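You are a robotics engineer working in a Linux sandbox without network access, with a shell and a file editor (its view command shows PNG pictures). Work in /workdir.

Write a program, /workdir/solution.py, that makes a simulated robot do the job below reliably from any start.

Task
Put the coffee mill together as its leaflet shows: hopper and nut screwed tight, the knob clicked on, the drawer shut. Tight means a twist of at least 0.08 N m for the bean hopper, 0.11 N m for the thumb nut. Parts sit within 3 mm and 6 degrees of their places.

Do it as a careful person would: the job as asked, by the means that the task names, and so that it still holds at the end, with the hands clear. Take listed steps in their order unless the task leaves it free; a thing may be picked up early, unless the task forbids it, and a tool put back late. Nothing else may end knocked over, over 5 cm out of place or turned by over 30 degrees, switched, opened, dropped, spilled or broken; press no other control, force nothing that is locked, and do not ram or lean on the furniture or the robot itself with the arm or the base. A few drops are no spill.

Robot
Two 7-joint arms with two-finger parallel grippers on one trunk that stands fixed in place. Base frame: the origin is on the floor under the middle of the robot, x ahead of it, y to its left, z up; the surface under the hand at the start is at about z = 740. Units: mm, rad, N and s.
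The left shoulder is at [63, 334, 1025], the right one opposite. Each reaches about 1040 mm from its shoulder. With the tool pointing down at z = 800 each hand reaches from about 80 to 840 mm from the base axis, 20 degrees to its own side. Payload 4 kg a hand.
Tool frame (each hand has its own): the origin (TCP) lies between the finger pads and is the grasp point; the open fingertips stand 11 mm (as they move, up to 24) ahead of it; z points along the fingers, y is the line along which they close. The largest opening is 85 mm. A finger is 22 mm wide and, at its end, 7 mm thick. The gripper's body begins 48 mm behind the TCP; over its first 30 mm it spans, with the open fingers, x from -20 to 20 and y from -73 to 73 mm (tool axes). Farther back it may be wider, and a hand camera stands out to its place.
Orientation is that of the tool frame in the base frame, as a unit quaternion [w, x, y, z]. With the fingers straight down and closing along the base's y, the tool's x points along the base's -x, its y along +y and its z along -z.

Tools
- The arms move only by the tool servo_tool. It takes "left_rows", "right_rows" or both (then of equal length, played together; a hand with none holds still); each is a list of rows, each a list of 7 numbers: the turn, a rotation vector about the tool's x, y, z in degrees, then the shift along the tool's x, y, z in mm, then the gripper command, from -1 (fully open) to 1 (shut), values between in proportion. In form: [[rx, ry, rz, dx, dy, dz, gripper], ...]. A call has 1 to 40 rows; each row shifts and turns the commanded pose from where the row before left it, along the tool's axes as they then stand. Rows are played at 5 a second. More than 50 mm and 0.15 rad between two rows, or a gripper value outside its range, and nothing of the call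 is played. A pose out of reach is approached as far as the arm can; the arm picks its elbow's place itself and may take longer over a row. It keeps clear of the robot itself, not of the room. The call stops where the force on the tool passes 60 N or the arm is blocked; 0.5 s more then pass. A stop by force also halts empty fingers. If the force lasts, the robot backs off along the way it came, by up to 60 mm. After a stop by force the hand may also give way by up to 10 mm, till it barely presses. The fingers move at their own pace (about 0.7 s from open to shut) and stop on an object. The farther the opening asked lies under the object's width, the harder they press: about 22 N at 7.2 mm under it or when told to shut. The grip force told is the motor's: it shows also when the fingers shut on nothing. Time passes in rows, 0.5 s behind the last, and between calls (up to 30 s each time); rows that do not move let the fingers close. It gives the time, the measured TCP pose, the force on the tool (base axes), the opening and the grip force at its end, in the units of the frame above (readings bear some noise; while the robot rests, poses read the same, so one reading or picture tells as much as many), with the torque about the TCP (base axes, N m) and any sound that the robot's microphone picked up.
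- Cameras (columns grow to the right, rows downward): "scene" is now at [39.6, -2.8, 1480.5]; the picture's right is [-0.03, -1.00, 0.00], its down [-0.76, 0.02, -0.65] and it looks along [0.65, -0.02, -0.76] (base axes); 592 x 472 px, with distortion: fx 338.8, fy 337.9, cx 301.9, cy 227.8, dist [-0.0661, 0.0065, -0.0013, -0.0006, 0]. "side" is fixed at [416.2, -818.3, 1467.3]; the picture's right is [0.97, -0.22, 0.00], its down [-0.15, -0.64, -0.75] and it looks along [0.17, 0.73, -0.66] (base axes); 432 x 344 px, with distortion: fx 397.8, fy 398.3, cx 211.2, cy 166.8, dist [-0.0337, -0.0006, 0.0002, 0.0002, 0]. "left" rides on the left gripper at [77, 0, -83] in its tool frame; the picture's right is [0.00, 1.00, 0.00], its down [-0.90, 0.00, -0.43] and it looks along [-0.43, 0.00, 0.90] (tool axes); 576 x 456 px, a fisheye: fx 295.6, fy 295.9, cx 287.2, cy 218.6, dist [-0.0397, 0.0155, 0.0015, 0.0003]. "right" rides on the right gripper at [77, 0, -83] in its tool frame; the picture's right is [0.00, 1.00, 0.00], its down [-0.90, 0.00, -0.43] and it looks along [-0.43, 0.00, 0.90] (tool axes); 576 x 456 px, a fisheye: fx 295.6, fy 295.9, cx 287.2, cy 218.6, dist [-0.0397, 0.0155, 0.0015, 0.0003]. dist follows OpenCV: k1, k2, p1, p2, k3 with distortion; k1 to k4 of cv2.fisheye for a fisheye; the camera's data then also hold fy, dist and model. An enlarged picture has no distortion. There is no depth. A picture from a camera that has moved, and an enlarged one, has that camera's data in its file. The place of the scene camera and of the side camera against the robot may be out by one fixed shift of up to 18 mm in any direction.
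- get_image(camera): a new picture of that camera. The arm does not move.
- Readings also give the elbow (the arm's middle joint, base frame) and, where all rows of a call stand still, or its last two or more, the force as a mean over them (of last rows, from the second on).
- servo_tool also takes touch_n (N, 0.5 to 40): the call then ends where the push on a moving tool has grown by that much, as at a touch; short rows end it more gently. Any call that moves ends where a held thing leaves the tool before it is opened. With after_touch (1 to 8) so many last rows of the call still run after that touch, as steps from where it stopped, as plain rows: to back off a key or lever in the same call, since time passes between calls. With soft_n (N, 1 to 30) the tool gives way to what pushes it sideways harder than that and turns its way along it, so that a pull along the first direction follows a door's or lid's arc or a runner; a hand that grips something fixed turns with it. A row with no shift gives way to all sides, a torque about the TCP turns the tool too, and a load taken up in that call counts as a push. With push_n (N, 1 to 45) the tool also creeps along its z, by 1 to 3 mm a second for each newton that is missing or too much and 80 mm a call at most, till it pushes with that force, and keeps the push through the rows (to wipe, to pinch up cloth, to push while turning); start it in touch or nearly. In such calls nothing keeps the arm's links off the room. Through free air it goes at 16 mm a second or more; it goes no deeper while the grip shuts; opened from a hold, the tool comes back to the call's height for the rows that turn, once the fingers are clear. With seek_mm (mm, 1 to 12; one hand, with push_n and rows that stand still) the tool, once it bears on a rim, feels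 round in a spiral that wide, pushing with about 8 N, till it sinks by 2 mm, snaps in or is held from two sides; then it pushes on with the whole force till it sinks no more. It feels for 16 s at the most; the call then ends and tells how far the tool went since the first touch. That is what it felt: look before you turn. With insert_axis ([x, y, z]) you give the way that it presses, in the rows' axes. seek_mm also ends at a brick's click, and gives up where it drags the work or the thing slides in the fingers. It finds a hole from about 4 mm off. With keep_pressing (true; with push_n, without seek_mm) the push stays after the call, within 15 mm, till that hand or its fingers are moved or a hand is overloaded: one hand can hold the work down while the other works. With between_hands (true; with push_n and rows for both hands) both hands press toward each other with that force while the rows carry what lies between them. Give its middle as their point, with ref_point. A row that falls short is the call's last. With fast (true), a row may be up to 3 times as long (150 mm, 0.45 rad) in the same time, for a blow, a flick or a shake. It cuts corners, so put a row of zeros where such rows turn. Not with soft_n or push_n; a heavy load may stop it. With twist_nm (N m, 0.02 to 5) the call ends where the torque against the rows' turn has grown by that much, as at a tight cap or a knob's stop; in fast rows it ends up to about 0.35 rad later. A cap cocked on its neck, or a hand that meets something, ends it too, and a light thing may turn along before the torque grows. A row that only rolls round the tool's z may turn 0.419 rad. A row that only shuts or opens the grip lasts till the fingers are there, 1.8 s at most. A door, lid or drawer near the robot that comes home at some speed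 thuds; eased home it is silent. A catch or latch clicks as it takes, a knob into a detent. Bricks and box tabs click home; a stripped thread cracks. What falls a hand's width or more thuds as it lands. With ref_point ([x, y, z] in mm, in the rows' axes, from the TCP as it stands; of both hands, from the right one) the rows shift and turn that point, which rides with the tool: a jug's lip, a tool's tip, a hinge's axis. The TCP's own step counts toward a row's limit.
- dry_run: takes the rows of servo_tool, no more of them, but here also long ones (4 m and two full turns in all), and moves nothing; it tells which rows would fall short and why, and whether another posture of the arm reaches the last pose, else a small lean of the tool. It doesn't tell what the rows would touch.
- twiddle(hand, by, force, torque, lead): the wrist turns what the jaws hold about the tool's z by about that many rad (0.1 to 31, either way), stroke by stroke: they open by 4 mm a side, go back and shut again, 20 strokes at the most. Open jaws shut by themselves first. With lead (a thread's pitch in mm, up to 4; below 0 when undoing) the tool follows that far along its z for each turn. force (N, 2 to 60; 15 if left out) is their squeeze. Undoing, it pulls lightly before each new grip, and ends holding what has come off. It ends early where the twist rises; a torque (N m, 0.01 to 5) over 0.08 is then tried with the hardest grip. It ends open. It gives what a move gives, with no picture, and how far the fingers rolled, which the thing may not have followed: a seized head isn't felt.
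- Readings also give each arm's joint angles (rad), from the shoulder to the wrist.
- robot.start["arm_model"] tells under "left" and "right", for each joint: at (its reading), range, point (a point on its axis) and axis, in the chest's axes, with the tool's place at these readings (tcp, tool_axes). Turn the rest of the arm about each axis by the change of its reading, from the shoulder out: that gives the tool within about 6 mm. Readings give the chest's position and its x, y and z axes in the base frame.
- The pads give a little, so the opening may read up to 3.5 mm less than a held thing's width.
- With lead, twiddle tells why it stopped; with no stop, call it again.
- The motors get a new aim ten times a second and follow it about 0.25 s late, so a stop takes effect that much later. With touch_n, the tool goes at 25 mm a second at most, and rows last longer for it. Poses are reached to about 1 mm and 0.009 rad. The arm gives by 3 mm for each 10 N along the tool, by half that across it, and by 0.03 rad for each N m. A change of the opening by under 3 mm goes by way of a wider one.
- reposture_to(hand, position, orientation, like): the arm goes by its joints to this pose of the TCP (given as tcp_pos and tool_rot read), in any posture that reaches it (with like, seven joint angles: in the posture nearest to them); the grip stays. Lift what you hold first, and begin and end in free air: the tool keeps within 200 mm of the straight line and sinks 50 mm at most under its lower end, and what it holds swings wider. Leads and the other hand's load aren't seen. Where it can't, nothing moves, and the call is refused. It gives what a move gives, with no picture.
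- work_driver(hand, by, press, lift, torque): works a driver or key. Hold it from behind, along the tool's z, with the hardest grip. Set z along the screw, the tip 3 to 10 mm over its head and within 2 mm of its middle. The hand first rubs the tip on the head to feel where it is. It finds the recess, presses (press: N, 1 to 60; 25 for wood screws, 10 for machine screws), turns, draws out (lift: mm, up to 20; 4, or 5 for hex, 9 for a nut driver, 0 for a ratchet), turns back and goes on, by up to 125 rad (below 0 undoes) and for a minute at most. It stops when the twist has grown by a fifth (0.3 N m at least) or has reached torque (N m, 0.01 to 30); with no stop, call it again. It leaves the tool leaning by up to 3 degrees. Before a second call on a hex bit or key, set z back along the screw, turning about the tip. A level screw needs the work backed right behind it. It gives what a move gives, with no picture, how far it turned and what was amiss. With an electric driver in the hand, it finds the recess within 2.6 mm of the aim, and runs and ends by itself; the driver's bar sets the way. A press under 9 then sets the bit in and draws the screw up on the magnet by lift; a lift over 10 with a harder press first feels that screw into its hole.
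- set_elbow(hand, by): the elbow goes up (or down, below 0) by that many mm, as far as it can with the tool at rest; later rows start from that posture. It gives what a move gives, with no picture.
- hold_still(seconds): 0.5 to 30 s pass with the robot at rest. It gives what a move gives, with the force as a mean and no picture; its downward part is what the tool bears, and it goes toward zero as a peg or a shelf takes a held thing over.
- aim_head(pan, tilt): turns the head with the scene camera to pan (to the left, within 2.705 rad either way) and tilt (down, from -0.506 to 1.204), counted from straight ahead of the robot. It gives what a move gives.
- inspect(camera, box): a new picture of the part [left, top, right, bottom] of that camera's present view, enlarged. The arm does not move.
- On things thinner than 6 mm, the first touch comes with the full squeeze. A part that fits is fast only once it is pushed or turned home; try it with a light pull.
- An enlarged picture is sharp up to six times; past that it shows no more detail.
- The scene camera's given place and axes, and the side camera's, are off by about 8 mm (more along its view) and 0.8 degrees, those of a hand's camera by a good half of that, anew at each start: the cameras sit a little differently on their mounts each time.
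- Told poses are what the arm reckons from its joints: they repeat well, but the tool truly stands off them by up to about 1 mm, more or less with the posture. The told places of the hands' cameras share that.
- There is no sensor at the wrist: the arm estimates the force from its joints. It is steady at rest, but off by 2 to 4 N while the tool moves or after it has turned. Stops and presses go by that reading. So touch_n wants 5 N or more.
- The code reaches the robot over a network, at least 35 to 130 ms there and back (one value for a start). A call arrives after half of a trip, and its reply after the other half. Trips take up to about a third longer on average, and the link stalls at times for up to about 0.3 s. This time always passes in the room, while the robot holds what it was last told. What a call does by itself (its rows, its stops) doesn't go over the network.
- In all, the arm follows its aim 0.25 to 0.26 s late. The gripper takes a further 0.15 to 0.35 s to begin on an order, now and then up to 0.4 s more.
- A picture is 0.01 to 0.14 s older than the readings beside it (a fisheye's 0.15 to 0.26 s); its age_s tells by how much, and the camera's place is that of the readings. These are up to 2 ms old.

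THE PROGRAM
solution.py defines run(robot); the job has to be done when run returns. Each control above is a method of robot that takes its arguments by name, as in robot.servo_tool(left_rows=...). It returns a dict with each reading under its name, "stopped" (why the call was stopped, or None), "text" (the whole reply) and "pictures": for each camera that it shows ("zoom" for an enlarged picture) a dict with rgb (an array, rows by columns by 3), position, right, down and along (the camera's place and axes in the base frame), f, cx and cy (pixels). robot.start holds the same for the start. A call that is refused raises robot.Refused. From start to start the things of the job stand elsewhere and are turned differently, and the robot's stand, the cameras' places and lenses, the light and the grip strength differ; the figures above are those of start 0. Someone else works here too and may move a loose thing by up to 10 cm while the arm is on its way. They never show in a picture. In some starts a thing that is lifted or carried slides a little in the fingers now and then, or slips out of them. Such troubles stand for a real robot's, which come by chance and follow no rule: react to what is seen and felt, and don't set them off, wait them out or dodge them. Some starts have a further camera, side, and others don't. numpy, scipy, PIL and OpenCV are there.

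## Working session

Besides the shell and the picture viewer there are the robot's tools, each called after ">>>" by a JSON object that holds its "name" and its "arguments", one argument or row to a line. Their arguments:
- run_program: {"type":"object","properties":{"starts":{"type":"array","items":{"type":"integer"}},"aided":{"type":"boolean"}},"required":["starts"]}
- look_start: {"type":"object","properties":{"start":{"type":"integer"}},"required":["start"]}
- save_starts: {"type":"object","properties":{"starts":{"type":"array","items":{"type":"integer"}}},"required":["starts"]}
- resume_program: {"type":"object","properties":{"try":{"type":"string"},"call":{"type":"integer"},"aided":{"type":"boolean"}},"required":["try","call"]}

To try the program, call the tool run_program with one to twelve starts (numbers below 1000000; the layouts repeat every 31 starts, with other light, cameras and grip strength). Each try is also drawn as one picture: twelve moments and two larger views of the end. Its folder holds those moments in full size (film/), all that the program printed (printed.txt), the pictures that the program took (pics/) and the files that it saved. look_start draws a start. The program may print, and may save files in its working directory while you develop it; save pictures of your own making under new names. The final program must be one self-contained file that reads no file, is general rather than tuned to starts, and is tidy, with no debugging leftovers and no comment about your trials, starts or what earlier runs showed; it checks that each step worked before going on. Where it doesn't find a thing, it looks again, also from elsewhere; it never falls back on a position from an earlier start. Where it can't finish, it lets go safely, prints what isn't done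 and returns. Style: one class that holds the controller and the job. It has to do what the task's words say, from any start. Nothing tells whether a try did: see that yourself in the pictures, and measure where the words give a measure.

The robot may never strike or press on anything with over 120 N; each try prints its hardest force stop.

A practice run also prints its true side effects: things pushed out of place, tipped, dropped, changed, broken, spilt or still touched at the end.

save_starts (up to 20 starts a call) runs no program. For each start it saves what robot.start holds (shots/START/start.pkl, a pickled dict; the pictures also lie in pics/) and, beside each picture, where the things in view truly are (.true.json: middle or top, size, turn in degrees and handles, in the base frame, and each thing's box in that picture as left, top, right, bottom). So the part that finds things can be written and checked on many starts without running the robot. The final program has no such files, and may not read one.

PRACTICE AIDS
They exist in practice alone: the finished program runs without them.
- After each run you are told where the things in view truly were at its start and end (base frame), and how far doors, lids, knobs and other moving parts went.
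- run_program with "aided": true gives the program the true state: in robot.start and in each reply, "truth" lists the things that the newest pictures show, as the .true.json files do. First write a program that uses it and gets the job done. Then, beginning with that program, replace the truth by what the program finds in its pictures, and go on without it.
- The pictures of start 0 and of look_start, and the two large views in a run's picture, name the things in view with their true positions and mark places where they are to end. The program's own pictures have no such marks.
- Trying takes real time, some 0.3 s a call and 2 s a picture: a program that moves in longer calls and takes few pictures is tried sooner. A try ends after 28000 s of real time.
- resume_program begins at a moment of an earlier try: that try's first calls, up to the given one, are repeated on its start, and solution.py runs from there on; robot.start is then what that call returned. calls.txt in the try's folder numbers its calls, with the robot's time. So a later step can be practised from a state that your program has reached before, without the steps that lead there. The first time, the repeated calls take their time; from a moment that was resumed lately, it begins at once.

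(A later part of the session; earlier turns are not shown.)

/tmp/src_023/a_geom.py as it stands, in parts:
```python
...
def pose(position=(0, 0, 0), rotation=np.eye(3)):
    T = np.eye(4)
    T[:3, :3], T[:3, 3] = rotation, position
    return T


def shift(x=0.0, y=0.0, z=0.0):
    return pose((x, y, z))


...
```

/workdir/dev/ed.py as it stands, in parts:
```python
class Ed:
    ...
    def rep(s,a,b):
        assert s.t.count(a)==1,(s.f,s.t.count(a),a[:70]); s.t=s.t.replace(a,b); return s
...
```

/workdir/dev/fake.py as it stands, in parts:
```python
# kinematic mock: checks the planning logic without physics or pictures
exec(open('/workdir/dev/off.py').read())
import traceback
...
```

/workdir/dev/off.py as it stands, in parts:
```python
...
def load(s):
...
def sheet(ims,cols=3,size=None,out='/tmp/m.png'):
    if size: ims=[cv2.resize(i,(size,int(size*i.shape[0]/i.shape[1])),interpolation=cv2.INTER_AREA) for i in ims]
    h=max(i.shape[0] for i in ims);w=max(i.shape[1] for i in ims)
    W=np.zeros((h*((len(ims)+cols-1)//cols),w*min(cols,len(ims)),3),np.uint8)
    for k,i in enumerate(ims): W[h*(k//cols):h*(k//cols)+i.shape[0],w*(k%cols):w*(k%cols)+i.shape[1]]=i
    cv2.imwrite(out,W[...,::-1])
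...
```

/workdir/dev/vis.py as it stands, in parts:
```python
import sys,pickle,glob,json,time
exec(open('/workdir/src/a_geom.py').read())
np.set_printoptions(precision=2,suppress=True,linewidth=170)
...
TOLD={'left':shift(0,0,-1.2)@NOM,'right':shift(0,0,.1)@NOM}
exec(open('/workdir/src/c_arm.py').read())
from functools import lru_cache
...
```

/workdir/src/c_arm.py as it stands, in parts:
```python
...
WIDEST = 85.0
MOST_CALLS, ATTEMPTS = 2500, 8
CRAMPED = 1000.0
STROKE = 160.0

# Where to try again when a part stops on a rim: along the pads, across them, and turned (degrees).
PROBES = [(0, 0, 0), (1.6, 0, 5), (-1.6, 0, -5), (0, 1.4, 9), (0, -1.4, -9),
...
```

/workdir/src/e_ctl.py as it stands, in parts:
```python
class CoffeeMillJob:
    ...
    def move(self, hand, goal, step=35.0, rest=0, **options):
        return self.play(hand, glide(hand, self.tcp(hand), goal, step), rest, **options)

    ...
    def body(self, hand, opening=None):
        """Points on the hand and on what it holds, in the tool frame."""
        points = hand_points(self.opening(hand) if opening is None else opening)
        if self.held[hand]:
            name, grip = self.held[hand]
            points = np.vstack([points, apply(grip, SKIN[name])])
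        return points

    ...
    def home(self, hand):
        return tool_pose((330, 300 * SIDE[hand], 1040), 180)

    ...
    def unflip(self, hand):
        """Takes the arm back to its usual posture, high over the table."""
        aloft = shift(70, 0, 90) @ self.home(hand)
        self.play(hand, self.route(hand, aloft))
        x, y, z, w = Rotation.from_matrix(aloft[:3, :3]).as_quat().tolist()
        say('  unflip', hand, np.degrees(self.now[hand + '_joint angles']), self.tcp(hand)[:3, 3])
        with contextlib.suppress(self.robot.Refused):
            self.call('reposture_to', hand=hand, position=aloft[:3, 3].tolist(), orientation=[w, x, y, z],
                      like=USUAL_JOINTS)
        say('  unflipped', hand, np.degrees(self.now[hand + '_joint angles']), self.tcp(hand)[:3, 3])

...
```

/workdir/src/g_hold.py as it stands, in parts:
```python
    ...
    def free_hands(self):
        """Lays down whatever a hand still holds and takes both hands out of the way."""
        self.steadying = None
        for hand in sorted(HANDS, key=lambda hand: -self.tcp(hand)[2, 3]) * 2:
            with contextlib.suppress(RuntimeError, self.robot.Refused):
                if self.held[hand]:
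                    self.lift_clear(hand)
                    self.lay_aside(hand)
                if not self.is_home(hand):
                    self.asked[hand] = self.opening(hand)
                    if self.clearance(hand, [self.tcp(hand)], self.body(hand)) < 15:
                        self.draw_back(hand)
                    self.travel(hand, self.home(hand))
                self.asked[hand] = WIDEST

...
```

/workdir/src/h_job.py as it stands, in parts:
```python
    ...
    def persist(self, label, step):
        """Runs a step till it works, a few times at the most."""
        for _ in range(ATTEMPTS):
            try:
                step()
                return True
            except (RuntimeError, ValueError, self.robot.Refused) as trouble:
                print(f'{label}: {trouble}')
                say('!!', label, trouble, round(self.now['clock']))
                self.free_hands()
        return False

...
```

```bash
cd /workdir; cut -c1-200 runs/024_start13/out.txt; cat runs/024_start13/calls.txt | sed -n 350,366p; sed -n '/DONE 4/,/DONE 5/p' runs/022_start47/out.txt | cut -c1-150; sed -n '/DONE 4/,/DONE 5/p' runs/022_start9/out.txt | cut -c1-150
```

```text
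    TEXT 239 left hand out of reach, approached as far as the arm can: row 16 (row 16: joint 5, 7 at its end (1 is at the shoulder); short by 10.0 mm and 0.105 rad)
  unflip left [ 61.8   5.2  63.3  90.  175.1 -87.8 175.7] [ 401.9  296.9 1120.4]
  unflipped left [ 61.8   5.2  63.3  90.  175.1 -87.8 175.7] [ 401.9  296.9 1120.4]
    TEXT 242 left hand out of reach, approached as far as the arm can: row 16 (row 16: joint 5, 7 at its end (1 is at the shoulder); short by 10.0 mm and 0.105 rad)
  unflip left [ 65.3   4.8  66.5  90.5 175.3 -87.3 175.4] [ 401.2  296.4 1120.1]
  unflipped left [-1.4  3.9 -6.9 87.1  0.7 89.  -5.4] [ 400.5  300.2 1129.9]
locate spindle left spindle 1.33 [416.6 274.  800.4] 56 0 <416 274 800 y-34 t0>
plan spindle left direct 723
mill left 2.01 [418.5  58.9 740.4] -90.9 <418 60 789 y-91 t0>
  measure ring left 0.78 [-0.2 -0.6 85.3] -16.0 0.5 <417 60 837 y96 t0>
  last look 0.54 tool 0 lean 0 7.0
  shut 7.2 7.0 24.7 [-0.8 -0.1 -0.4] [ 0.6 -1.1 -0.9]
  grip spindle 0.49 [-0.7 -0.   0.9] [0.2 0.9 0.4] opening 7.2
  grip spindle 0.46 [ 0.1  0.  -0.1] [-0.1 -0.2  0.2] opening 6.7
  mill stands 2.92 [-0.5  0.  -0. ] 0.1
  lowered [ 0.8 -0.3 -0.8] [-2.1  0.3  3.9]
  measure spindle left 0.74 [ 0.  -0.4 79.5] 45.5 0.1 <418 60 879 y-45 t0>
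== DONE 5 fit the spindle call 281 clock 776.6 real 123
350 674.3 s servo_tool
351 674.4 s inspect
352 678.9 s servo_tool
353 680.7 s servo_tool
354 684.5 s servo_tool
355 688.8 s servo_tool
356 692.6 s servo_tool
357 709.9 s reposture_to
358 714.3 s servo_tool
359 714.4 s inspect
360 718.9 s servo_tool
361 719.0 s inspect
362 722.6 s servo_tool
363 722.7 s inspect
364 725.2 s servo_tool
365 725.3 s inspect
366 730.6 s servo_tool
== DONE 4 fit the ring call 227 clock 424.9 real 779
locate spindle left spindle 1.31 [563.3 288.3 807.4] 75 0 <563 288 808 y-104 t0>
plan spindle left direct 442
mill left 1.64 [425.1 -42.4 739.7] -87.8 <424 -42 789 y-88 t0>
  measure ring left 0.7 [-0.3  0.3 85.2] -42.7 0.3 <425 -42 837 y-149 t0>
  last look 0.63 tool 0 lean 0 7.0
  shut 7.2 7.0 32.5 [ 0.1 -0.1  0.1] [ 2.  -0.3  0.9]
  grip spindle 0.4 [-1.7  0.   0.8] [ 0.1  0.7 -1. ] opening 7.2
  grip spindle 0.44 [-3.1  0.5  3.7] [ 0.2  4.3 -0.1] opening 7.2
  grip spindle 0.46 [-6.5  0.2  5.8] [0.1 8.3 0.1] opening 7.2
  grip spindle 0.43 [ 6.3 -0.1 -1.1] [ -0.  -12.2   0.1] opening 7.2
  mill stands 2.02 [0.7 0.2 0.1] 0.0
  lowered [-0.4 -1.  22.3] [-3.3  1.   1.2]
  lowered [ 0.4  0.8 22.4] [ 0.8 -1.2 -0.1]
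  lowered [-1.1  0.3 -3. ] [-1.   0.6  1.2]
  measure spindle left 0.63 [ 0.2  1.  79.3] 51.3 0.1 <425 -43 879 y-130 t0>
== DONE 5 fit the spindle call 275 clock 503.2 real 903
== DONE 4 fit the ring call 191 clock 358.9 real 677
locate spindle left spindle 1.41 [597.5 159.2 807.6] 7 0 <598 159 808 y-82 t0>
plan spindle left direct 372
mill left 1.73 [ 362.6 -120.3  739.9] -89.9 <363 -121 789 y-90 t0>
  measure ring left 0.83 [-0.7 -0.3 85. ] -59.9 0.1 <363 -120 837 y133 t0>
  last look 0.61 tool 0 lean 0 7.0
  shut 7.0 7.0 43.3 [ 0.1 -0.2  0.1] [ 0.7 -1.1  0.4]
  grip spindle 0.46 [1.8 0.1 5.4] [-0.1 -4.3  1.1] opening 7.0
  grip spindle 0.52 [ 2.  -0.1 -0.4] [-0.1 -1.5 -0.2] opening 7.0
  mill stands 2.47 [-0.2  0.6 -0.3] 0.1
  lowered [-0.5 -0.2 23.8] [-1.2  0.5 -0.7]
  lowered [ 0.4 -0.1 24.2] [0.  0.  0.7]
  lowered [-0.6  0.4 22.9] [ 0.2  2.  -1.4]
!! fit the spindle row 2 steps farther than a row can; nothing moved 422
  lowered [-0.6  0.6 -2.4] [ 0.9  0.9 -0.7]
locate spindle right spindle 1.19 [604.1 -32.9 799. ] 52 0 <604 -32 800 y-129 t0>
plan spindle right direct 454
mill right 1.55 [ 363.4 -121.   739.6] -90.0 <363 -121 789 y-90 t0>
  measure ring right 0.7 [-0.2 -0.2 84.9] -60.0 0.6 <363 -121 837 y132 t0>
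  last look 0.64 tool 0 lean 0 7.0
  shut 7.0 7.0 43.7 [-0.4  0.6  0.4] [ 0.4  0.2 -0.3]
  grip spindle 0.56 [-1.3 -0.2  1.6] [ 0.2  1.  -0.4] opening 7.0
  grip spindle 0.44 [-0.1 -0.1  0. ] [-0.   0.3  0.1] opening 7.0
  mill stands 1.8 [0.2 0.3 0.4] 0.1
  lowered [ 0.5  0.2 -1. ] [-2.   0.8 -0.4]
  measure spindle right 0.72 [-0.3  0.7 78.8] 44.1 0.2 <364 -121 879 y-136 t0>
== DONE 5 fit the spindle call 270 clock 506.9 real 892
```

```bash
cd /workdir; export OMP_NUM_THREADS=1 OPENBLAS_NUM_THREADS=1; python3 - <<'E'
import sys; sys.path.insert(0,'dev')
from ed import Ed
with Ed('e_ctl.py') as e:
    e.rep("""        aloft = shift(70, 0, 90) @ self.home(hand)
""","""        aloft = pose(self.chance.uniform((50, -25, 70), (100, 25, 110))) @ self.home(hand)
""")
with Ed('g_hold.py') as e:
    e.rep("""            if self.held[hand]:
                self.move(hand, goal, step=2.5, rest=1, touch_n=6)
""","""            if self.held[hand]:
                self.failed_grasps.append(goal)
                self.move(hand, goal, step=2.5, rest=1, touch_n=6)
""")
    e.rep("""            with contextlib.suppress(RuntimeError, self.robot.Refused):""","""            with contextlib.suppress(*TROUBLES, self.robot.Refused):""")
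with Ed('h_job.py') as e:
    e.rep("except (RuntimeError, ValueError, self.robot.Refused) as trouble","except (*TROUBLES, self.robot.Refused) as trouble")
with Ed('c_arm.py') as e:
    e.rep("""MOST_CALLS, ATTEMPTS = 2500, 8
CRAMPED = 1000.0
STROKE = 160.0
""","""MOST_CALLS, ATTEMPTS = 2500, 8
TROUBLES = (RuntimeError, ValueError, LookupError, cv2.error)
CRAMPED = 1000.0  # the cost of a grasp that is only a last resort
STROKE = 160.0  # how far the wrist turns a thread at a time
""")
t=open('src/a_geom.py').read()
if not t.startswith('"""'):
    open('src/a_geom.py','w').write('''"""Puts a coffee mill together as its leaflet shows.

The hands' cameras find each part by fitting a model of its edges to their pictures. The part is then picked up,
measured in the fingers, lowered onto its seat by feel and checked there. A step that goes wrong is tried again.
"""
'''+t)
E
(timeout 280 python3 dev/fake.py 8 > /tmp/f9.txt 2>&1 &) ; dev/final.sh; python3 dev/lint.py solution.py; awk 'length>120' solution.py; grep -n "#" solution.py | grep -v -- "-----" | cut -c1-140; timeout 200 python3 dev/fake.py 2 | tail -3; tail -3 /tmp/f9.txt; rm -rf /tmp/src_025; cp -r src /tmp/src_025; cp solution.py /tmp/solution_025.py
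```

```text
1895 solution.py
unused top {'run'}
unused methods {'__init__'}
477:# Where a part can be held: the point between the pads, its width there, the ways to close, the fingertips' depth.
492:# Where each part belongs, in the leaflet's order and in the frame of the case, whose opening faces -y.
498:# What each part goes onto, and the point of that which it has to meet.
502:# How far over its seat a part rests until it is screwed or clicked home.
505:# The threads: pitch, the height of the fingertips on the part, and the twist (N m) at which it is well tight.
508:# The room over the case that the hand sweeps as it turns the nut.
522:# The share of a part's edges that leaves no doubt, and the heights over the table at which a part may stand.
681:CRAMPED = 1000.0  # the cost of a grasp that is only a last resort
682:STROKE = 160.0  # how far the wrist turns a thread at a time
684:# Where to try again when a part stops on a rim: along the pads, across them, and turned (degrees).
1207:        doubt = 0.2 if name == 'drawer' else 0.0  # a drawer looks much the same upside down
1689:                if threaded and name == 'bush':  # it now draws the loose spindle upright, over the hopper's bearing
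The coffee mill is put together.
2 17s sim 883 case L, drawer L, ring L, spindle L, hopper L, bush R, setter R, crank R, nut L, knob R, ['  fork left 27.0'] {}
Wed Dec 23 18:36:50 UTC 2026
```

>>> {"name": "run_program", "arguments": {
  "starts": [20,21,22,23,24,25,26,27,28,29,30]
}}

```text
start 20: the program ran to its end; ended at 1502 s after 639 calls; force stops 0; side effects: none; picture: runs/025_start20/film.png
truly, at the start (base frame, mm): mill case middle [707.0, -138.0, 789.0], turned -89.0 degrees; grounds drawer middle [825.0, 70.0, 774.0], turned -10.0 degrees; burr ring middle [556.0, 134.0, 759.0], turned -67.0 degrees; burr spindle middle [621.0, 66.0, 808.0], turned -90.0 degrees; bearing bush middle [822.0, -88.0, 752.0], turned -27.0 degrees; grind setter middle [682.0, -379.0, 761.0], turned -91.0 degrees; crank middle [568.0, -133.0, 753.0], turned 0.0 degrees; bean hopper middle [711.0, 245.0, 781.0], turned 6.0 degrees; thumb nut middle [575.0, -63.0, 749.0], turned 106.0 degrees; crank knob middle [683.0, -449.0, 768.0], turned 126.0 degrees; parts board middle [702.0, 135.0, 751.0], turned -90.0 degrees; parts board middle [692.0, -360.0, 751.0], turned -91.0 degrees
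truly, at the end (base frame, mm): mill case middle [422.0, -1.0, 789.0], turned -90.0 degrees; grounds drawer middle [402.0, -1.0, 780.0], turned -90.0 degrees; burr ring middle [422.0, -1.0, 837.0], turned -95.0 degrees; burr spindle middle [422.0, 0.0, 880.0], turned 77.0 degrees; bearing bush middle [422.0, 0.0, 891.0], turned -61.0 degrees; grind setter middle [422.0, 0.0, 907.0], turned -179.0 degrees; crank middle [422.0, -40.0, 925.0], turned -90.0 degrees; bean hopper middle [422.0, -1.0, 859.0], turned 151.0 degrees; thumb nut middle [422.0, 0.0, 938.0], turned 96.0 degrees; crank knob middle [422.0, -80.0, 940.0], turned 52.0 degrees
fit the drawer: the drawer cannot be put in place as it is held
The coffee mill is put together.

start 21: the program ran to its end; ended at 1465 s after 624 calls; force stops 0; side effects: none; picture: runs/025_start21/film.png
truly, at the start (base frame, mm): mill case middle [663.0, 21.0, 789.0], turned -96.0 degrees; grounds drawer middle [757.0, 178.0, 774.0], turned 109.0 degrees; burr ring middle [625.0, 278.0, 760.0], turned -123.0 degrees; burr spindle middle [554.0, 182.0, 808.0], turned -90.0 degrees; bearing bush middle [383.0, -155.0, 752.0], turned -171.0 degrees; grind setter middle [639.0, -223.0, 761.0], turned -90.0 degrees; crank middle [723.0, -144.0, 771.0], turned 137.0 degrees; bean hopper middle [466.0, 110.0, 773.0], turned 105.0 degrees; thumb nut middle [577.0, -180.0, 757.0], turned -23.0 degrees; crank knob middle [626.0, -288.0, 768.0], turned 38.0 degrees; parts board middle [634.0, 252.0, 751.0], turned -90.0 degrees; parts board middle [649.0, -203.0, 751.0], turned -90.0 degrees
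truly, at the end (base frame, mm): mill case middle [423.0, -40.0, 789.0], turned -90.0 degrees; grounds drawer middle [403.0, -40.0, 780.0], turned -90.0 degrees; burr ring middle [423.0, -40.0, 837.0], turned 166.0 degrees; burr spindle middle [423.0, -40.0, 879.0], turned 88.0 degrees; bearing bush middle [424.0, -40.0, 891.0], turned -64.0 degrees; grind setter middle [423.0, -40.0, 907.0], turned -179.0 degrees; crank middle [424.0, -80.0, 925.0], turned -89.0 degrees; bean hopper middle [423.0, -40.0, 859.0], turned -70.0 degrees; thumb nut middle [424.0, -40.0, 938.0], turned 32.0 degrees; crank knob middle [426.0, -120.0, 940.0], turned -50.0 degrees; parts board middle [634.0, 252.0, 751.0], turned -90.0 degrees; parts board middle [649.0, -203.0, 751.0], turned -90.0 degrees
fit the ring: the ring is no longer where it was
The coffee mill is put together.

start 22: the program ran to its end; ended at 1509 s after 645 calls; force stops 0; side effects: none; picture: runs/025_start22/film.png
truly, at the start (base frame, mm): mill case middle [654.0, -136.0, 789.0], turned -94.0 degrees; grounds drawer middle [631.0, 184.0, 774.0], turned -3.0 degrees; burr ring middle [465.0, 22.0, 752.0], turned 162.0 degrees; burr spindle middle [566.0, 31.0, 808.0], turned -91.0 degrees; bearing bush middle [631.0, -281.0, 760.0], turned 110.0 degrees; grind setter middle [619.0, -377.0, 761.0], turned -89.0 degrees; crank middle [453.0, -262.0, 758.0], turned 4.0 degrees; bean hopper middle [760.0, 185.0, 781.0], turned 123.0 degrees; thumb nut middle [497.0, -328.0, 757.0], turned 124.0 degrees; crank knob middle [662.0, -468.0, 768.0], turned 13.0 degrees; parts board middle [628.0, -357.0, 751.0], turned -89.0 degrees; parts board middle [647.0, 99.0, 751.0], turned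 -91.0 degrees
truly, at the end (base frame, mm): mill case middle [423.0, -119.0, 789.0], turned -90.0 degrees; grounds drawer middle [403.0, -120.0, 780.0], turned -90.0 degrees; burr ring middle [423.0, -119.0, 837.0], turned 146.0 degrees; burr spindle middle [423.0, -119.0, 880.0], turned 81.0 degrees; bearing bush middle [423.0, -119.0, 891.0], turned 145.0 degrees; grind setter middle [423.0, -119.0, 907.0], turned -178.0 degrees; crank middle [423.0, -159.0, 925.0], turned -89.0 degrees; bean hopper middle [423.0, -119.0, 859.0], turned -74.0 degrees; thumb nut middle [423.0, -119.0, 938.0], turned 162.0 degrees; crank knob middle [424.0, -199.0, 940.0], turned -62.0 degrees; parts board middle [628.0, -357.0, 751.0], turned -89.0 degrees
fit the bush: the bush slipped out of the fingers
The coffee mill is put together.

start 23: the program ran to its end; ended at 1128 s after 710 calls; force stops 3, the hardest at 85 N; side effects: mill base is still touched; picture: runs/025_start23/film.png
truly, at the start (base frame, mm): mill case middle [711.0, -31.0, 789.0], turned -83.0 degrees; grounds drawer middle [530.0, 29.0, 769.0], turned -36.0 degrees; burr ring middle [776.0, 271.0, 760.0], turned -96.0 degrees; burr spindle middle [592.0, 139.0, 808.0], turned -91.0 degrees; bearing bush middle [624.0, -226.0, 760.0], turned 25.0 degrees; grind setter middle [682.0, -279.0, 761.0], turned -90.0 degrees; crank middle [702.0, 110.0, 761.0], turned 42.0 degrees; bean hopper middle [485.0, 197.0, 773.0], turned -152.0 degrees; thumb nut middle [530.0, -386.0, 749.0], turned -47.0 degrees; crank knob middle [477.0, -122.0, 760.0], turned -125.0 degrees; parts board middle [692.0, -259.0, 751.0], turned -90.0 degrees; parts board middle [673.0, 208.0, 751.0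], turned -91.0 degrees
truly, at the end (base frame, mm): mill case middle [205.0, 150.0, 766.0], turned -90.0 degrees; grounds drawer middle [390.0, -270.0, 766.0], turned -92.0 degrees; burr ring middle [776.0, 271.0, 760.0], turned -96.0 degrees; burr spindle middle [592.0, 139.0, 808.0], turned -91.0 degrees; bearing bush middle [624.0, -226.0, 760.0], turned 25.0 degrees; grind setter middle [682.0, -279.0, 761.0], turned -90.0 degrees; crank middle [702.0, 110.0, 761.0], turned 42.0 degrees; bean hopper middle [485.0, 197.0, 773.0], turned -152.0 degrees; thumb nut middle [530.0, -386.0, 749.0], turned -47.0 degrees; crank knob middle [477.0, -122.0, 760.0], turned -125.0 degrees
fit the drawer: the drawer cannot be put in place as it is held
fit the drawer: the right hand did not get where it was sent
fit the drawer: the mill was not found
fit the drawer: the drawer could not be taken up the right way
fit the drawer: the drawer slipped out of the fingers
fit the drawer: the drawer could not be taken up the right way
fit the drawer: the drawer slipped out of the fingers
fit the drawer: the drawer could not be taken up the right way
Not done: fit the drawer; fit the ring; fit the spindle; fit the hopper; fit the bush; fit the setter; fit the crank; fit the nut; fit the knob; set the crank as the leaflet shows it; check that the drawer is shut

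start 24: the program ran to its end; ended at 1717 s after 680 calls; force stops 0; side effects: none; picture: runs/025_start24/film.png
truly, at the start (base frame, mm): mill case middle [653.0, -17.0, 789.0], turned -92.0 degrees; grounds drawer middle [657.0, 136.0, 774.0], turned -171.0 degrees; burr ring middle [656.0, 374.0, 752.0], turned -110.0 degrees; burr spindle middle [561.0, 125.0, 808.0], turned -88.0 degrees; bearing bush middle [519.0, -201.0, 760.0], turned -121.0 degrees; grind setter middle [626.0, -256.0, 761.0], turned -89.0 degrees; crank middle [460.0, -23.0, 753.0], turned 148.0 degrees; bean hopper middle [488.0, 215.0, 780.0], turned 165.0 degrees; thumb nut middle [555.0, -371.0, 754.0], turned -175.0 degrees; crank knob middle [744.0, -379.0, 755.0], turned -161.0 degrees; parts board middle [635.0, -236.0, 751.0], turned -89.0 degrees; parts board middle [638.0, 198.0, 751.0], turned -88.0 degrees; coffee mill leaflet middle [872.0, -255.0, 873.0], turned -89.0 degrees
truly, at the end (base frame, mm): mill case middle [386.0, -159.0, 789.0], turned -92.0 degrees; grounds drawer middle [366.0, -160.0, 780.0], turned -92.0 degrees; burr ring middle [386.0, -159.0, 837.0], turned -128.0 degrees; burr spindle middle [385.0, -160.0, 880.0], turned -62.0 degrees; bearing bush middle [386.0, -160.0, 891.0], turned -105.0 degrees; grind setter middle [385.0, -160.0, 907.0], turned -48.0 degrees; crank middle [354.0, -185.0, 925.0], turned -141.0 degrees; bean hopper middle [386.0, -159.0, 859.0], turned -4.0 degrees; thumb nut middle [385.0, -160.0, 938.0], turned -33.0 degrees; crank knob middle [744.0, -379.0, 755.0], turned -161.0 degrees; parts board middle [635.0, -236.0, 751.0], turned -89.0 degrees; parts board middle [638.0, 198.0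, 751.0], turned -88.0 degrees
fit the drawer: the drawer cannot be put in place as it is held
fit the knob: no grip was found for the knob
fit the knob: no grip was found for the knob
fit the knob: no grip was found for the knob
fit the knob: no grip was found for the knob
fit the knob: no grip was found for the knob
fit the knob: no grip was found for the knob
fit the knob: no grip was found for the knob
fit the knob: no grip was found for the knob
Not done: fit the knob; set the crank as the leaflet shows it; check that the drawer is shut

start 25: the program ran to its end; ended at 1529 s after 668 calls; force stops 0; side effects: none; picture: runs/025_start25/film.png
truly, at the start (base frame, mm): mill case middle [705.0, -21.0, 789.0], turned -95.0 degrees; grounds drawer middle [748.0, 154.0, 774.0], turned -1.0 degrees; burr ring middle [538.0, 15.0, 752.0], turned 81.0 degrees; burr spindle middle [563.0, 170.0, 808.0], turned -96.0 degrees; bearing bush middle [545.0, -175.0, 760.0], turned 175.0 degrees; grind setter middle [663.0, -284.0, 761.0], turned -95.0 degrees; crank middle [689.0, -376.0, 761.0], turned 78.0 degrees; bean hopper middle [829.0, 374.0, 773.0], turned -69.0 degrees; thumb nut middle [546.0, -229.0, 757.0], turned 140.0 degrees; crank knob middle [630.0, -137.0, 768.0], turned 127.0 degrees; parts board middle [674.0, -265.0, 751.0], turned -95.0 degrees; parts board middle [650.0, 231.0, 751.0], turned -96.0 degrees
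truly, at the end (base frame, mm): mill case middle [383.0, -1.0, 789.0], turned -91.0 degrees; grounds drawer middle [363.0, -1.0, 780.0], turned -91.0 degrees; burr ring middle [383.0, 0.0, 837.0], turned 71.0 degrees; burr spindle middle [383.0, 0.0, 879.0], turned 88.0 degrees; bearing bush middle [384.0, 0.0, 891.0], turned -170.0 degrees; grind setter middle [384.0, -1.0, 907.0], turned -179.0 degrees; crank middle [384.0, -40.0, 925.0], turned -89.0 degrees; bean hopper middle [383.0, -1.0, 859.0], turned 91.0 degrees; thumb nut middle [383.0, 0.0, 938.0], turned -20.0 degrees; crank knob middle [384.0, -80.0, 940.0], turned 24.0 degrees; parts board middle [650.0, 231.0, 751.0], turned -96.0 degrees
fit the case: the case slipped out of the fingers
fit the ring: the ring is no longer where it was
The coffee mill is put together.

start 26: the program ran to its end; ended at 1430 s after 612 calls; force stops 0; side effects: none; picture: runs/025_start26/film.png
truly, at the start (base frame, mm): mill case middle [658.0, -114.0, 789.0], turned -102.0 degrees; grounds drawer middle [697.0, 239.0, 774.0], turned 170.0 degrees; burr ring middle [813.0, -104.0, 752.0], turned -39.0 degrees; burr spindle middle [583.0, 68.0, 808.0], turned -89.0 degrees; bearing bush middle [680.0, -469.0, 760.0], turned 132.0 degrees; grind setter middle [613.0, -371.0, 761.0], turned -89.0 degrees; crank middle [594.0, -505.0, 757.0], turned -25.0 degrees; bean hopper middle [566.0, 220.0, 781.0], turned -83.0 degrees; thumb nut middle [500.0, -159.0, 749.0], turned -37.0 degrees; crank knob middle [550.0, -337.0, 768.0], turned -110.0 degrees; parts board middle [662.0, 139.0, 751.0], turned -89.0 degrees; parts board middle [622.0, -351.0, 751.0], turned -89.0 degrees
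truly, at the end (base frame, mm): mill case middle [426.0, 1.0, 789.0], turned -91.0 degrees; grounds drawer middle [406.0, 2.0, 780.0], turned -91.0 degrees; burr ring middle [426.0, 1.0, 837.0], turned 170.0 degrees; burr spindle middle [426.0, 1.0, 880.0], turned 83.0 degrees; bearing bush middle [426.0, 1.0, 891.0], turned -125.0 degrees; grind setter middle [426.0, 1.0, 907.0], turned 179.0 degrees; crank middle [426.0, -39.0, 925.0], turned -89.0 degrees; bean hopper middle [426.0, 1.0, 859.0], turned 109.0 degrees; thumb nut middle [426.0, 1.0, 938.0], turned 10.0 degrees; crank knob middle [427.0, -79.0, 940.0], turned 162.0 degrees; parts board middle [622.0, -351.0, 751.0], turned -89.0 degrees
The coffee mill is put together.

start 27: the program ran to its end; ended at 1356 s after 601 calls; force stops 0; side effects: none; picture: runs/025_start27/film.png
truly, at the start (base frame, mm): mill case middle [643.0, -5.0, 789.0], turned -105.0 degrees; grounds drawer middle [690.0, 192.0, 774.0], turned -78.0 degrees; burr ring middle [507.0, 47.0, 752.0], turned 46.0 degrees; burr spindle middle [544.0, 183.0, 808.0], turned -95.0 degrees; bearing bush middle [669.0, -432.0, 752.0], turned 18.0 degrees; grind setter middle [629.0, -265.0, 761.0], turned -90.0 degrees; crank middle [488.0, -104.0, 753.0], turned 71.0 degrees; bean hopper middle [742.0, 390.0, 777.0], turned 146.0 degrees; thumb nut middle [605.0, -137.0, 757.0], turned -92.0 degrees; crank knob middle [526.0, -341.0, 768.0], turned -149.0 degrees; parts board middle [631.0, 245.0, 751.0], turned -95.0 degrees; parts board middle [639.0, -245.0, 751.0], turned -90.0 degrees
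truly, at the end (base frame, mm): mill case middle [364.0, 1.0, 789.0], turned -90.0 degrees; grounds drawer middle [344.0, 1.0, 780.0], turned -90.0 degrees; burr ring middle [364.0, 1.0, 837.0], turned 24.0 degrees; burr spindle middle [364.0, 1.0, 879.0], turned 87.0 degrees; bearing bush middle [365.0, 1.0, 891.0], turned 86.0 degrees; grind setter middle [364.0, 0.0, 907.0], turned -179.0 degrees; crank middle [366.0, -39.0, 925.0], turned -88.0 degrees; bean hopper middle [364.0, 1.0, 859.0], turned -72.0 degrees; thumb nut middle [364.0, 1.0, 938.0], turned 56.0 degrees; crank knob middle [367.0, -79.0, 940.0], turned 138.0 degrees; parts board middle [631.0, 245.0, 751.0], turned -95.0 degrees; parts board middle [639.0, -245.0, 751.0], turned -90.0 degrees
The coffee mill is put together.

start 28: the program ran to its end; ended at 1467 s after 632 calls; force stops 0; side effects: none; picture: runs/025_start28/film.png
truly, at the start (base frame, mm): mill case middle [634.0, -12.0, 789.0], turned -100.0 degrees; grounds drawer middle [705.0, 171.0, 774.0], turned 99.0 degrees; burr ring middle [815.0, 6.0, 752.0], turned 135.0 degrees; burr spindle middle [564.0, 150.0, 808.0], turned -78.0 degrees; bearing bush middle [529.0, -157.0, 760.0], turned -172.0 degrees; grind setter middle [638.0, -281.0, 761.0], turned -90.0 degrees; crank middle [724.0, -231.0, 767.0], turned 35.0 degrees; bean hopper middle [721.0, 309.0, 781.0], turned -7.0 degrees; thumb nut middle [509.0, -40.0, 749.0], turned 101.0 degrees; crank knob middle [457.0, -179.0, 760.0], turned -71.0 degrees; parts board middle [648.0, -261.0, 751.0], turned -90.0 degrees; parts board middle [627.0, 235.0, 751.0], turned -78.0 degrees
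truly, at the end (base frame, mm): mill case middle [425.0, 100.0, 789.0], turned -89.0 degrees; grounds drawer middle [405.0, 100.0, 780.0], turned -89.0 degrees; burr ring middle [425.0, 100.0, 837.0], turned -162.0 degrees; burr spindle middle [425.0, 100.0, 880.0], turned 170.0 degrees; bearing bush middle [425.0, 100.0, 891.0], turned -138.0 degrees; grind setter middle [425.0, 100.0, 907.0], turned -86.0 degrees; crank middle [427.0, 60.0, 925.0], turned -87.0 degrees; bean hopper middle [425.0, 100.0, 859.0], turned 155.0 degrees; thumb nut middle [425.0, 100.0, 938.0], turned 168.0 degrees; crank knob middle [428.0, 20.0, 940.0], turned -84.0 degrees; parts board middle [627.0, 235.0, 751.0], turned -78.0 degrees; parts board middle [648.0, -261.0, 751.0], turned -90.0 degrees
fit the crank: no grip was found for the crank
The coffee mill is put together.

start 29: the program ran to its end; ended at 1635 s after 727 calls; force stops 1, the hardest at 69 N; side effects: none; picture: runs/025_start29/film.png
truly, at the start (base frame, mm): mill case middle [642.0, -75.0, 789.0], turned -82.0 degrees; grounds drawer middle [749.0, 88.0, 774.0], turned 85.0 degrees; burr ring middle [399.0, 157.0, 752.0], turned -100.0 degrees; burr spindle middle [564.0, 106.0, 808.0], turned -91.0 degrees; bearing bush middle [421.0, -209.0, 752.0], turned 140.0 degrees; grind setter middle [629.0, -315.0, 761.0], turned -90.0 degrees; crank middle [638.0, -225.0, 761.0], turned 126.0 degrees; bean hopper middle [433.0, 58.0, 773.0], turned -78.0 degrees; thumb nut middle [430.0, -129.0, 749.0], turned 159.0 degrees; crank knob middle [658.0, -396.0, 768.0], turned 101.0 degrees; parts board middle [645.0, 175.0, 751.0], turned -91.0 degrees; parts board middle [639.0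, -295.0, 751.0], turned -90.0 degrees
truly, at the end (base frame, mm): mill case middle [363.0, -60.0, 789.0], turned -115.0 degrees; grounds drawer middle [345.0, -52.0, 780.0], turned -115.0 degrees; burr ring middle [363.0, -60.0, 837.0], turned -125.0 degrees; burr spindle middle [362.0, -60.0, 880.0], turned 146.0 degrees; bearing bush middle [362.0, -60.0, 891.0], turned 163.0 degrees; grind setter middle [362.0, -60.0, 907.0], turned -112.0 degrees; crank middle [346.0, -96.0, 925.0], turned -115.0 degrees; bean hopper middle [363.0, -60.0, 859.0], turned 95.0 degrees; thumb nut middle [362.0, -60.0, 938.0], turned 3.0 degrees; crank knob middle [329.0, -133.0, 940.0], turned 91.0 degrees; parts board middle [639.0, -295.0, 751.0], turned -90.0 degrees; parts board middle [645.0, 175.0, 751.0], turned -91.0 degrees
fit the crank: the fingers met something beside the crank
fit the nut: the right hand did not get where it was sent
fit the nut: the right hand did not get where it was sent
fit the nut: the right hand did not get where it was sent
fit the nut: the right hand did not get where it was sent
The coffee mill is put together.

start 30: the program ran to its end; ended at 1459 s after 642 calls; force stops 0; side effects: none; picture: runs/025_start30/film.png
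truly, at the start (base frame, mm): mill case middle [707.0, 88.0, 789.0], turned -97.0 degrees; grounds drawer middle [617.0, 335.0, 774.0], turned 179.0 degrees; burr ring middle [492.0, 241.0, 752.0], turned 16.0 degrees; burr spindle middle [634.0, 236.0, 808.0], turned -88.0 degrees; bearing bush middle [711.0, -128.0, 760.0], turned 157.0 degrees; grind setter middle [678.0, -178.0, 761.0], turned -90.0 degrees; crank middle [526.0, 120.0, 753.0], turned 141.0 degrees; bean hopper middle [840.0, 390.0, 781.0], turned 169.0 degrees; thumb nut middle [799.0, -178.0, 757.0], turned -99.0 degrees; crank knob middle [575.0, 13.0, 760.0], turned 178.0 degrees; parts board middle [688.0, -158.0, 751.0], turned -90.0 degrees
truly, at the end (base frame, mm): mill case middle [422.0, 0.0, 789.0], turned -87.0 degrees; grounds drawer middle [402.0, -2.0, 780.0], turned -87.0 degrees; burr ring middle [422.0, 0.0, 837.0], turned -13.0 degrees; burr spindle middle [422.0, 0.0, 879.0], turned 91.0 degrees; bearing bush middle [422.0, 0.0, 891.0], turned 176.0 degrees; grind setter middle [422.0, 0.0, 907.0], turned -176.0 degrees; crank middle [425.0, -40.0, 925.0], turned -86.0 degrees; bean hopper middle [422.0, 0.0, 859.0], turned -57.0 degrees; thumb nut middle [422.0, 0.0, 938.0], turned -161.0 degrees; crank knob middle [428.0, -80.0, 940.0], turned 48.0 degrees
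fit the case: the case is no longer where it was
The coffee mill is put together.
```

```bash
cd /workdir; ls runs/025_start23 | head; ls runs/025_start23/pics | sed -n '1,3p;60,75p'; ls runs/025_start23/film; grep -v "servo_tool$\|inspect$" runs/025_start23/calls.txt | head -40; echo; grep -v "servo_tool$\|inspect$\|twiddle" runs/025_start29/calls.txt | head -30; cat runs/025_start23/pics/$(ls runs/025_start23/pics | grep json | sed -n 40p)
```

```text
calls.txt
film
film.png
pics
printed.txt
solution.py
000_left.json
000_left.png
000_right.json
083_zoom.png
087_zoom.json
087_zoom.png
090_zoom.json
090_zoom.png
098_zoom.json
098_zoom.png
102_zoom.json
102_zoom.png
105_zoom.json
105_zoom.png
109_zoom.json
109_zoom.png
117_zoom.json
117_zoom.png
119_zoom.json
00_0s.png
01_36s.png
02_60s.png
03_132s.png
04_196s.png
05_289s.png
06_360s.png
07_499s.png
08_686s.png
09_892s.png
10_992s.png
11_1128s.png
3 6.2 s set_elbow
5 7.8 s set_elbow
9 14.2 s set_elbow
11 15.9 s set_elbow
288 498.6 s set_elbow

3 6.8 s set_elbow
5 8.4 s set_elbow
9 14.0 s set_elbow
11 15.9 s set_elbow
131 233.1 s set_elbow
307 627.5 s set_elbow
509 1029.0 s set_elbow
{"position": [490.4, 66.0, 1065.8], "right": [0.0023, -1.0, 0.0006], "down": [-0.7706, -0.0014, 0.6374], "along": [-0.6374, -0.002, -0.7706], "f": 612.0, "cx": 291.3, "cy": 467.4, "age_s": 0.199}
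```

View /workdir/runs/025_start23/film.png

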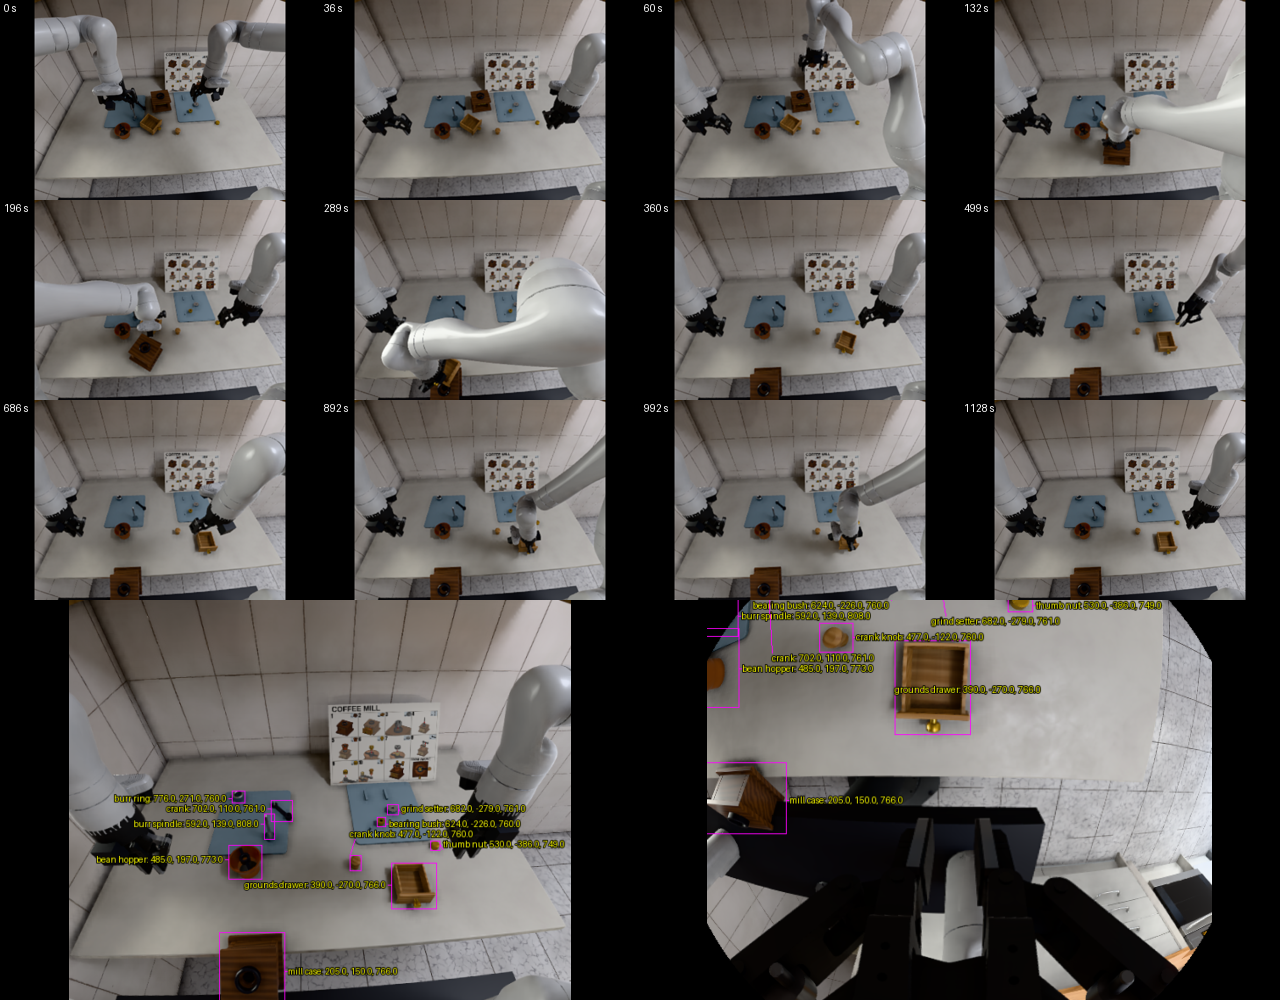

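View /workdir/runs/025_start24/film.png

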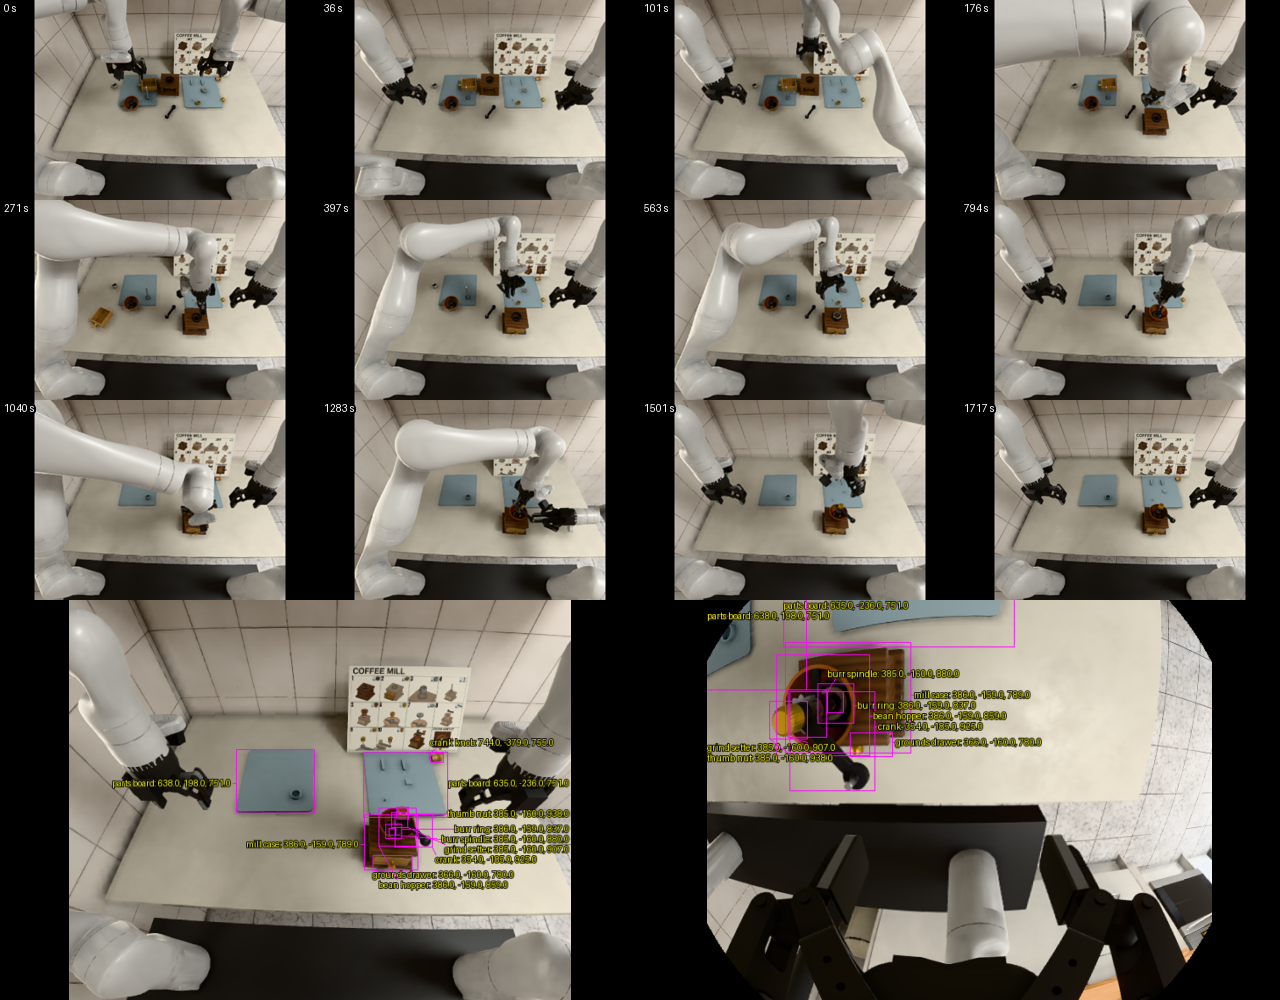

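>>> {"name": "save_starts", "arguments": {
  "starts": [20,21,22,23,24,25,26,27,28,29,30]
}}

```text
shots/20: start.pkl, pics/000_scene.true.json, pics/000_right.true.json, pics/000_left.true.json, pics/000_side.true.json
shots/21: start.pkl, pics/000_scene.true.json, pics/000_right.true.json, pics/000_left.true.json, pics/000_side.true.json
shots/22: start.pkl, pics/000_scene.true.json, pics/000_right.true.json, pics/000_left.true.json, pics/000_side.true.json
shots/23: start.pkl, pics/000_scene.true.json, pics/000_right.true.json, pics/000_left.true.json, pics/000_side.true.json
shots/24: start.pkl, pics/000_scene.true.json, pics/000_right.true.json, pics/000_left.true.json, pics/000_side.true.json
shots/25: start.pkl, pics/000_scene.true.json, pics/000_right.true.json, pics/000_left.true.json, pics/000_side.true.json
shots/26: start.pkl, pics/000_scene.true.json, pics/000_right.true.json, pics/000_left.true.json, pics/000_side.true.json
shots/27: start.pkl, pics/000_scene.true.json, pics/000_right.true.json, pics/000_left.true.json, pics/000_side.true.json
shots/28: start.pkl, pics/000_scene.true.json, pics/000_right.true.json, pics/000_left.true.json, pics/000_side.true.json
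shots/29: start.pkl, pics/000_scene.true.json, pics/000_right.true.json, pics/000_left.true.json, pics/000_side.true.json
shots/30: start.pkl, pics/000_scene.true.json, pics/000_right.true.json, pics/000_left.true.json, pics/000_side.true.json
```

```bash
cd /workdir; export OMP_NUM_THREADS=1 OPENBLAS_NUM_THREADS=1; grep -l layouts.pkl dev/* ; sed -n 60,100p dev/fake.py; cat > /tmp/v.py <<'E'
exec(open('dev/off.py').read())
run,lo,hi=sys.argv[1],int(sys.argv[2]),int(sys.argv[3])
times={int(l.split()[0]):l.split()[1] for l in open(f'runs/{run}/calls.txt') if l[0].isdigit()}
ims=[]
for f in sorted(glob.glob(f'runs/{run}/pics/*_zoom.json')):
    n=int(os.path.basename(f)[:3])
    if lo<=n<=hi:
        d=json.load(open(f)); print(n,times.get(n),d['position'],d['along'])
        im=cv2.imread(f[:-4]+'png')[...,::-1].copy(); im=(255*(im/255.)**.7).astype(np.uint8); cv2.putText(im,f'{n} {times.get(n)}',(5,40),0,1.2,(255,255,0),3); ims.append(im)
sheet(ims,6,280)
E
python3 /tmp/v.py 025_start23 72 205
```

```text
dev/fake.py
dev/t_sur_all.py
        if name in s.joined and name in PROUD and s.label!='x' and s.home_part==name: return shift(z=s.places['case'][2,3]+SEAT[name][2,3]-s.places[name][2,3])@s.places[name],.8
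        return s.places[name],.8
    home_part=None
    def height_over_seat(s,hand,name):
        s.home_part=name
        try: return super().height_over_seat(hand,name)
        finally: s.home_part=None
    def check_grip(s,h): pass
    def fit_mill(s,v): return s.places['case'],1.5
    def true_up(s,h,v): return v
    def get_ready(s): pass
    def snap(s,l): pass
    def lower(s,hand,goal,beyond,**k): return super().lower(hand,goal,0,**k)
    def persist(s,label,step):
        s.label=label[-6:];return super().persist(label,step)
if __name__=='__main__':
  for seed in map(int,sys.argv[1].split(',')):
    LOG.clear();J=Fake(seed);t=time.time()
    try: J.run()
    except Exception: traceback.print_exc()
    low={}
    for k,*r in J.low: low.setdefault((k,r[0],r[-1]),[]).append(r[1])
    print(seed,f'{time.time()-t:.0f}s sim {J.time:.0f}',' '.join(l[5:].replace(' direct','').replace('left','L').replace('right','R').rsplit(' ',1)[0]+',' for l in LOG if l.startswith('plan')),[l for l in LOG if 'fork' in l],{k:min(v) for k,v in low.items()},flush=True)
    if len(sys.argv)>2: print('\n'.join(LOG))
73 110.6 [723.7, -83.0, 1171.2] [-0.2367, -0.0448, -0.9705]
75 117.9 [722.6, -249.3, 1171.6] [-0.2432, -0.0109, -0.9699]
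77 119.4 [724.0, -399.5, 1171.5] [-0.2443, 0.015, -0.9695]
80 124.2 [660.5, -28.9, 1093.9] [-0.0715, -0.002, -0.9974]
83 126.5 [533.2, 69.3, 1023.9] [0.7015, -0.4039, -0.5872]
87 135.7 [712.4, -236.0, 1024.1] [0.0002, 0.8126, -0.5829]
90 139.4 [766.2, -8.2, 983.6] [-0.295, -0.1237, -0.9475]
98 151.2 [771.2, -6.3, 968.7] [-0.291, -0.1188, -0.9494]
102 160.8 [412.5, 16.1, 969.9] [-0.2173, -0.0639, -0.974]
105 174.1 [401.1, 12.4, 978.4] [-0.1263, -0.0425, -0.9911]
109 185.0 [397.4, 53.8, 980.8] [-0.0937, 0.0121, -0.9956]
117 205.6 [361.1, -190.8, 968.7] [0.0028, 0.9435, -0.3315]
119 211.0 [489.8, 61.9, 1069.9] [-0.6542, 0.0, -0.7563]
122 218.6 [227.9, 58.2, 1071.9] [0.6496, 0.0046, -0.7603]
126 223.2 [490.4, 66.0, 1065.8] [-0.6374, -0.002, -0.7706]
128 225.5 [353.9, 318.2, 962.1] [-0.0032, -0.9367, -0.3501]
131 228.2 [256.5, -113.3, 1020.6] [0.4036, 0.7051, -0.5831]
133 234.8 [509.5, -15.7, 1027.7] [0.2057, 0.3608, -0.9097]
136 241.3 [359.9, 24.7, 968.2] [0.813, 0.0015, -0.5823]
139 249.6 [527.8, 199.9, 968.0] [-0.0028, -0.8115, -0.5844]
142 258.8 [351.6, 110.0, 1050.0] [0.0014, -0.4114, -0.9114]
144 262.2 [438.3, -74.8, 993.6] [-0.4077, 0.7028, -0.5831]
146 269.6 [565.9, -57.1, 932.9] [-0.3206, 0.3177, -0.8924]
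154 281.1 [566.2, -56.1, 918.3] [-0.3172, 0.3253, -0.8908]
163 300.1 [647.4, -27.7, 1016.7] [-0.4093, 0.0034, -0.9123]
166 305.3 [455.2, 51.6, 959.1] [0.7034, -0.4103, -0.5803]
169 311.4 [518.7, -175.3, 959.5] [0.4054, 0.6988, -0.5892]
171 318.5 [356.7, 15.4, 1047.3] [-0.0051, 0.4103, -0.912]
175 323.4 [219.1, 138.8, 991.0] [0.7005, -0.4086, -0.5851]
177 330.3 [616.3, 55.3, 932.0] [-0.252, -0.3485, -0.9028]
184 346.1 [616.9, 54.6, 916.5] [-0.2548, -0.3497, -0.9016]
197 366.1 [439.1, -266.1, 1014.1] [-0.4612, -0.0018, -0.8872]
199 374.4 [310.2, -414.3, 958.2] [0.4209, 0.7291, -0.5397]
202 379.0 [306.0, -126.2, 957.9] [0.4237, -0.7257, -0.542]
205 383.4 [330.8, 100.7, 1043.2] [0.2038, -0.3575, -0.9114]
```

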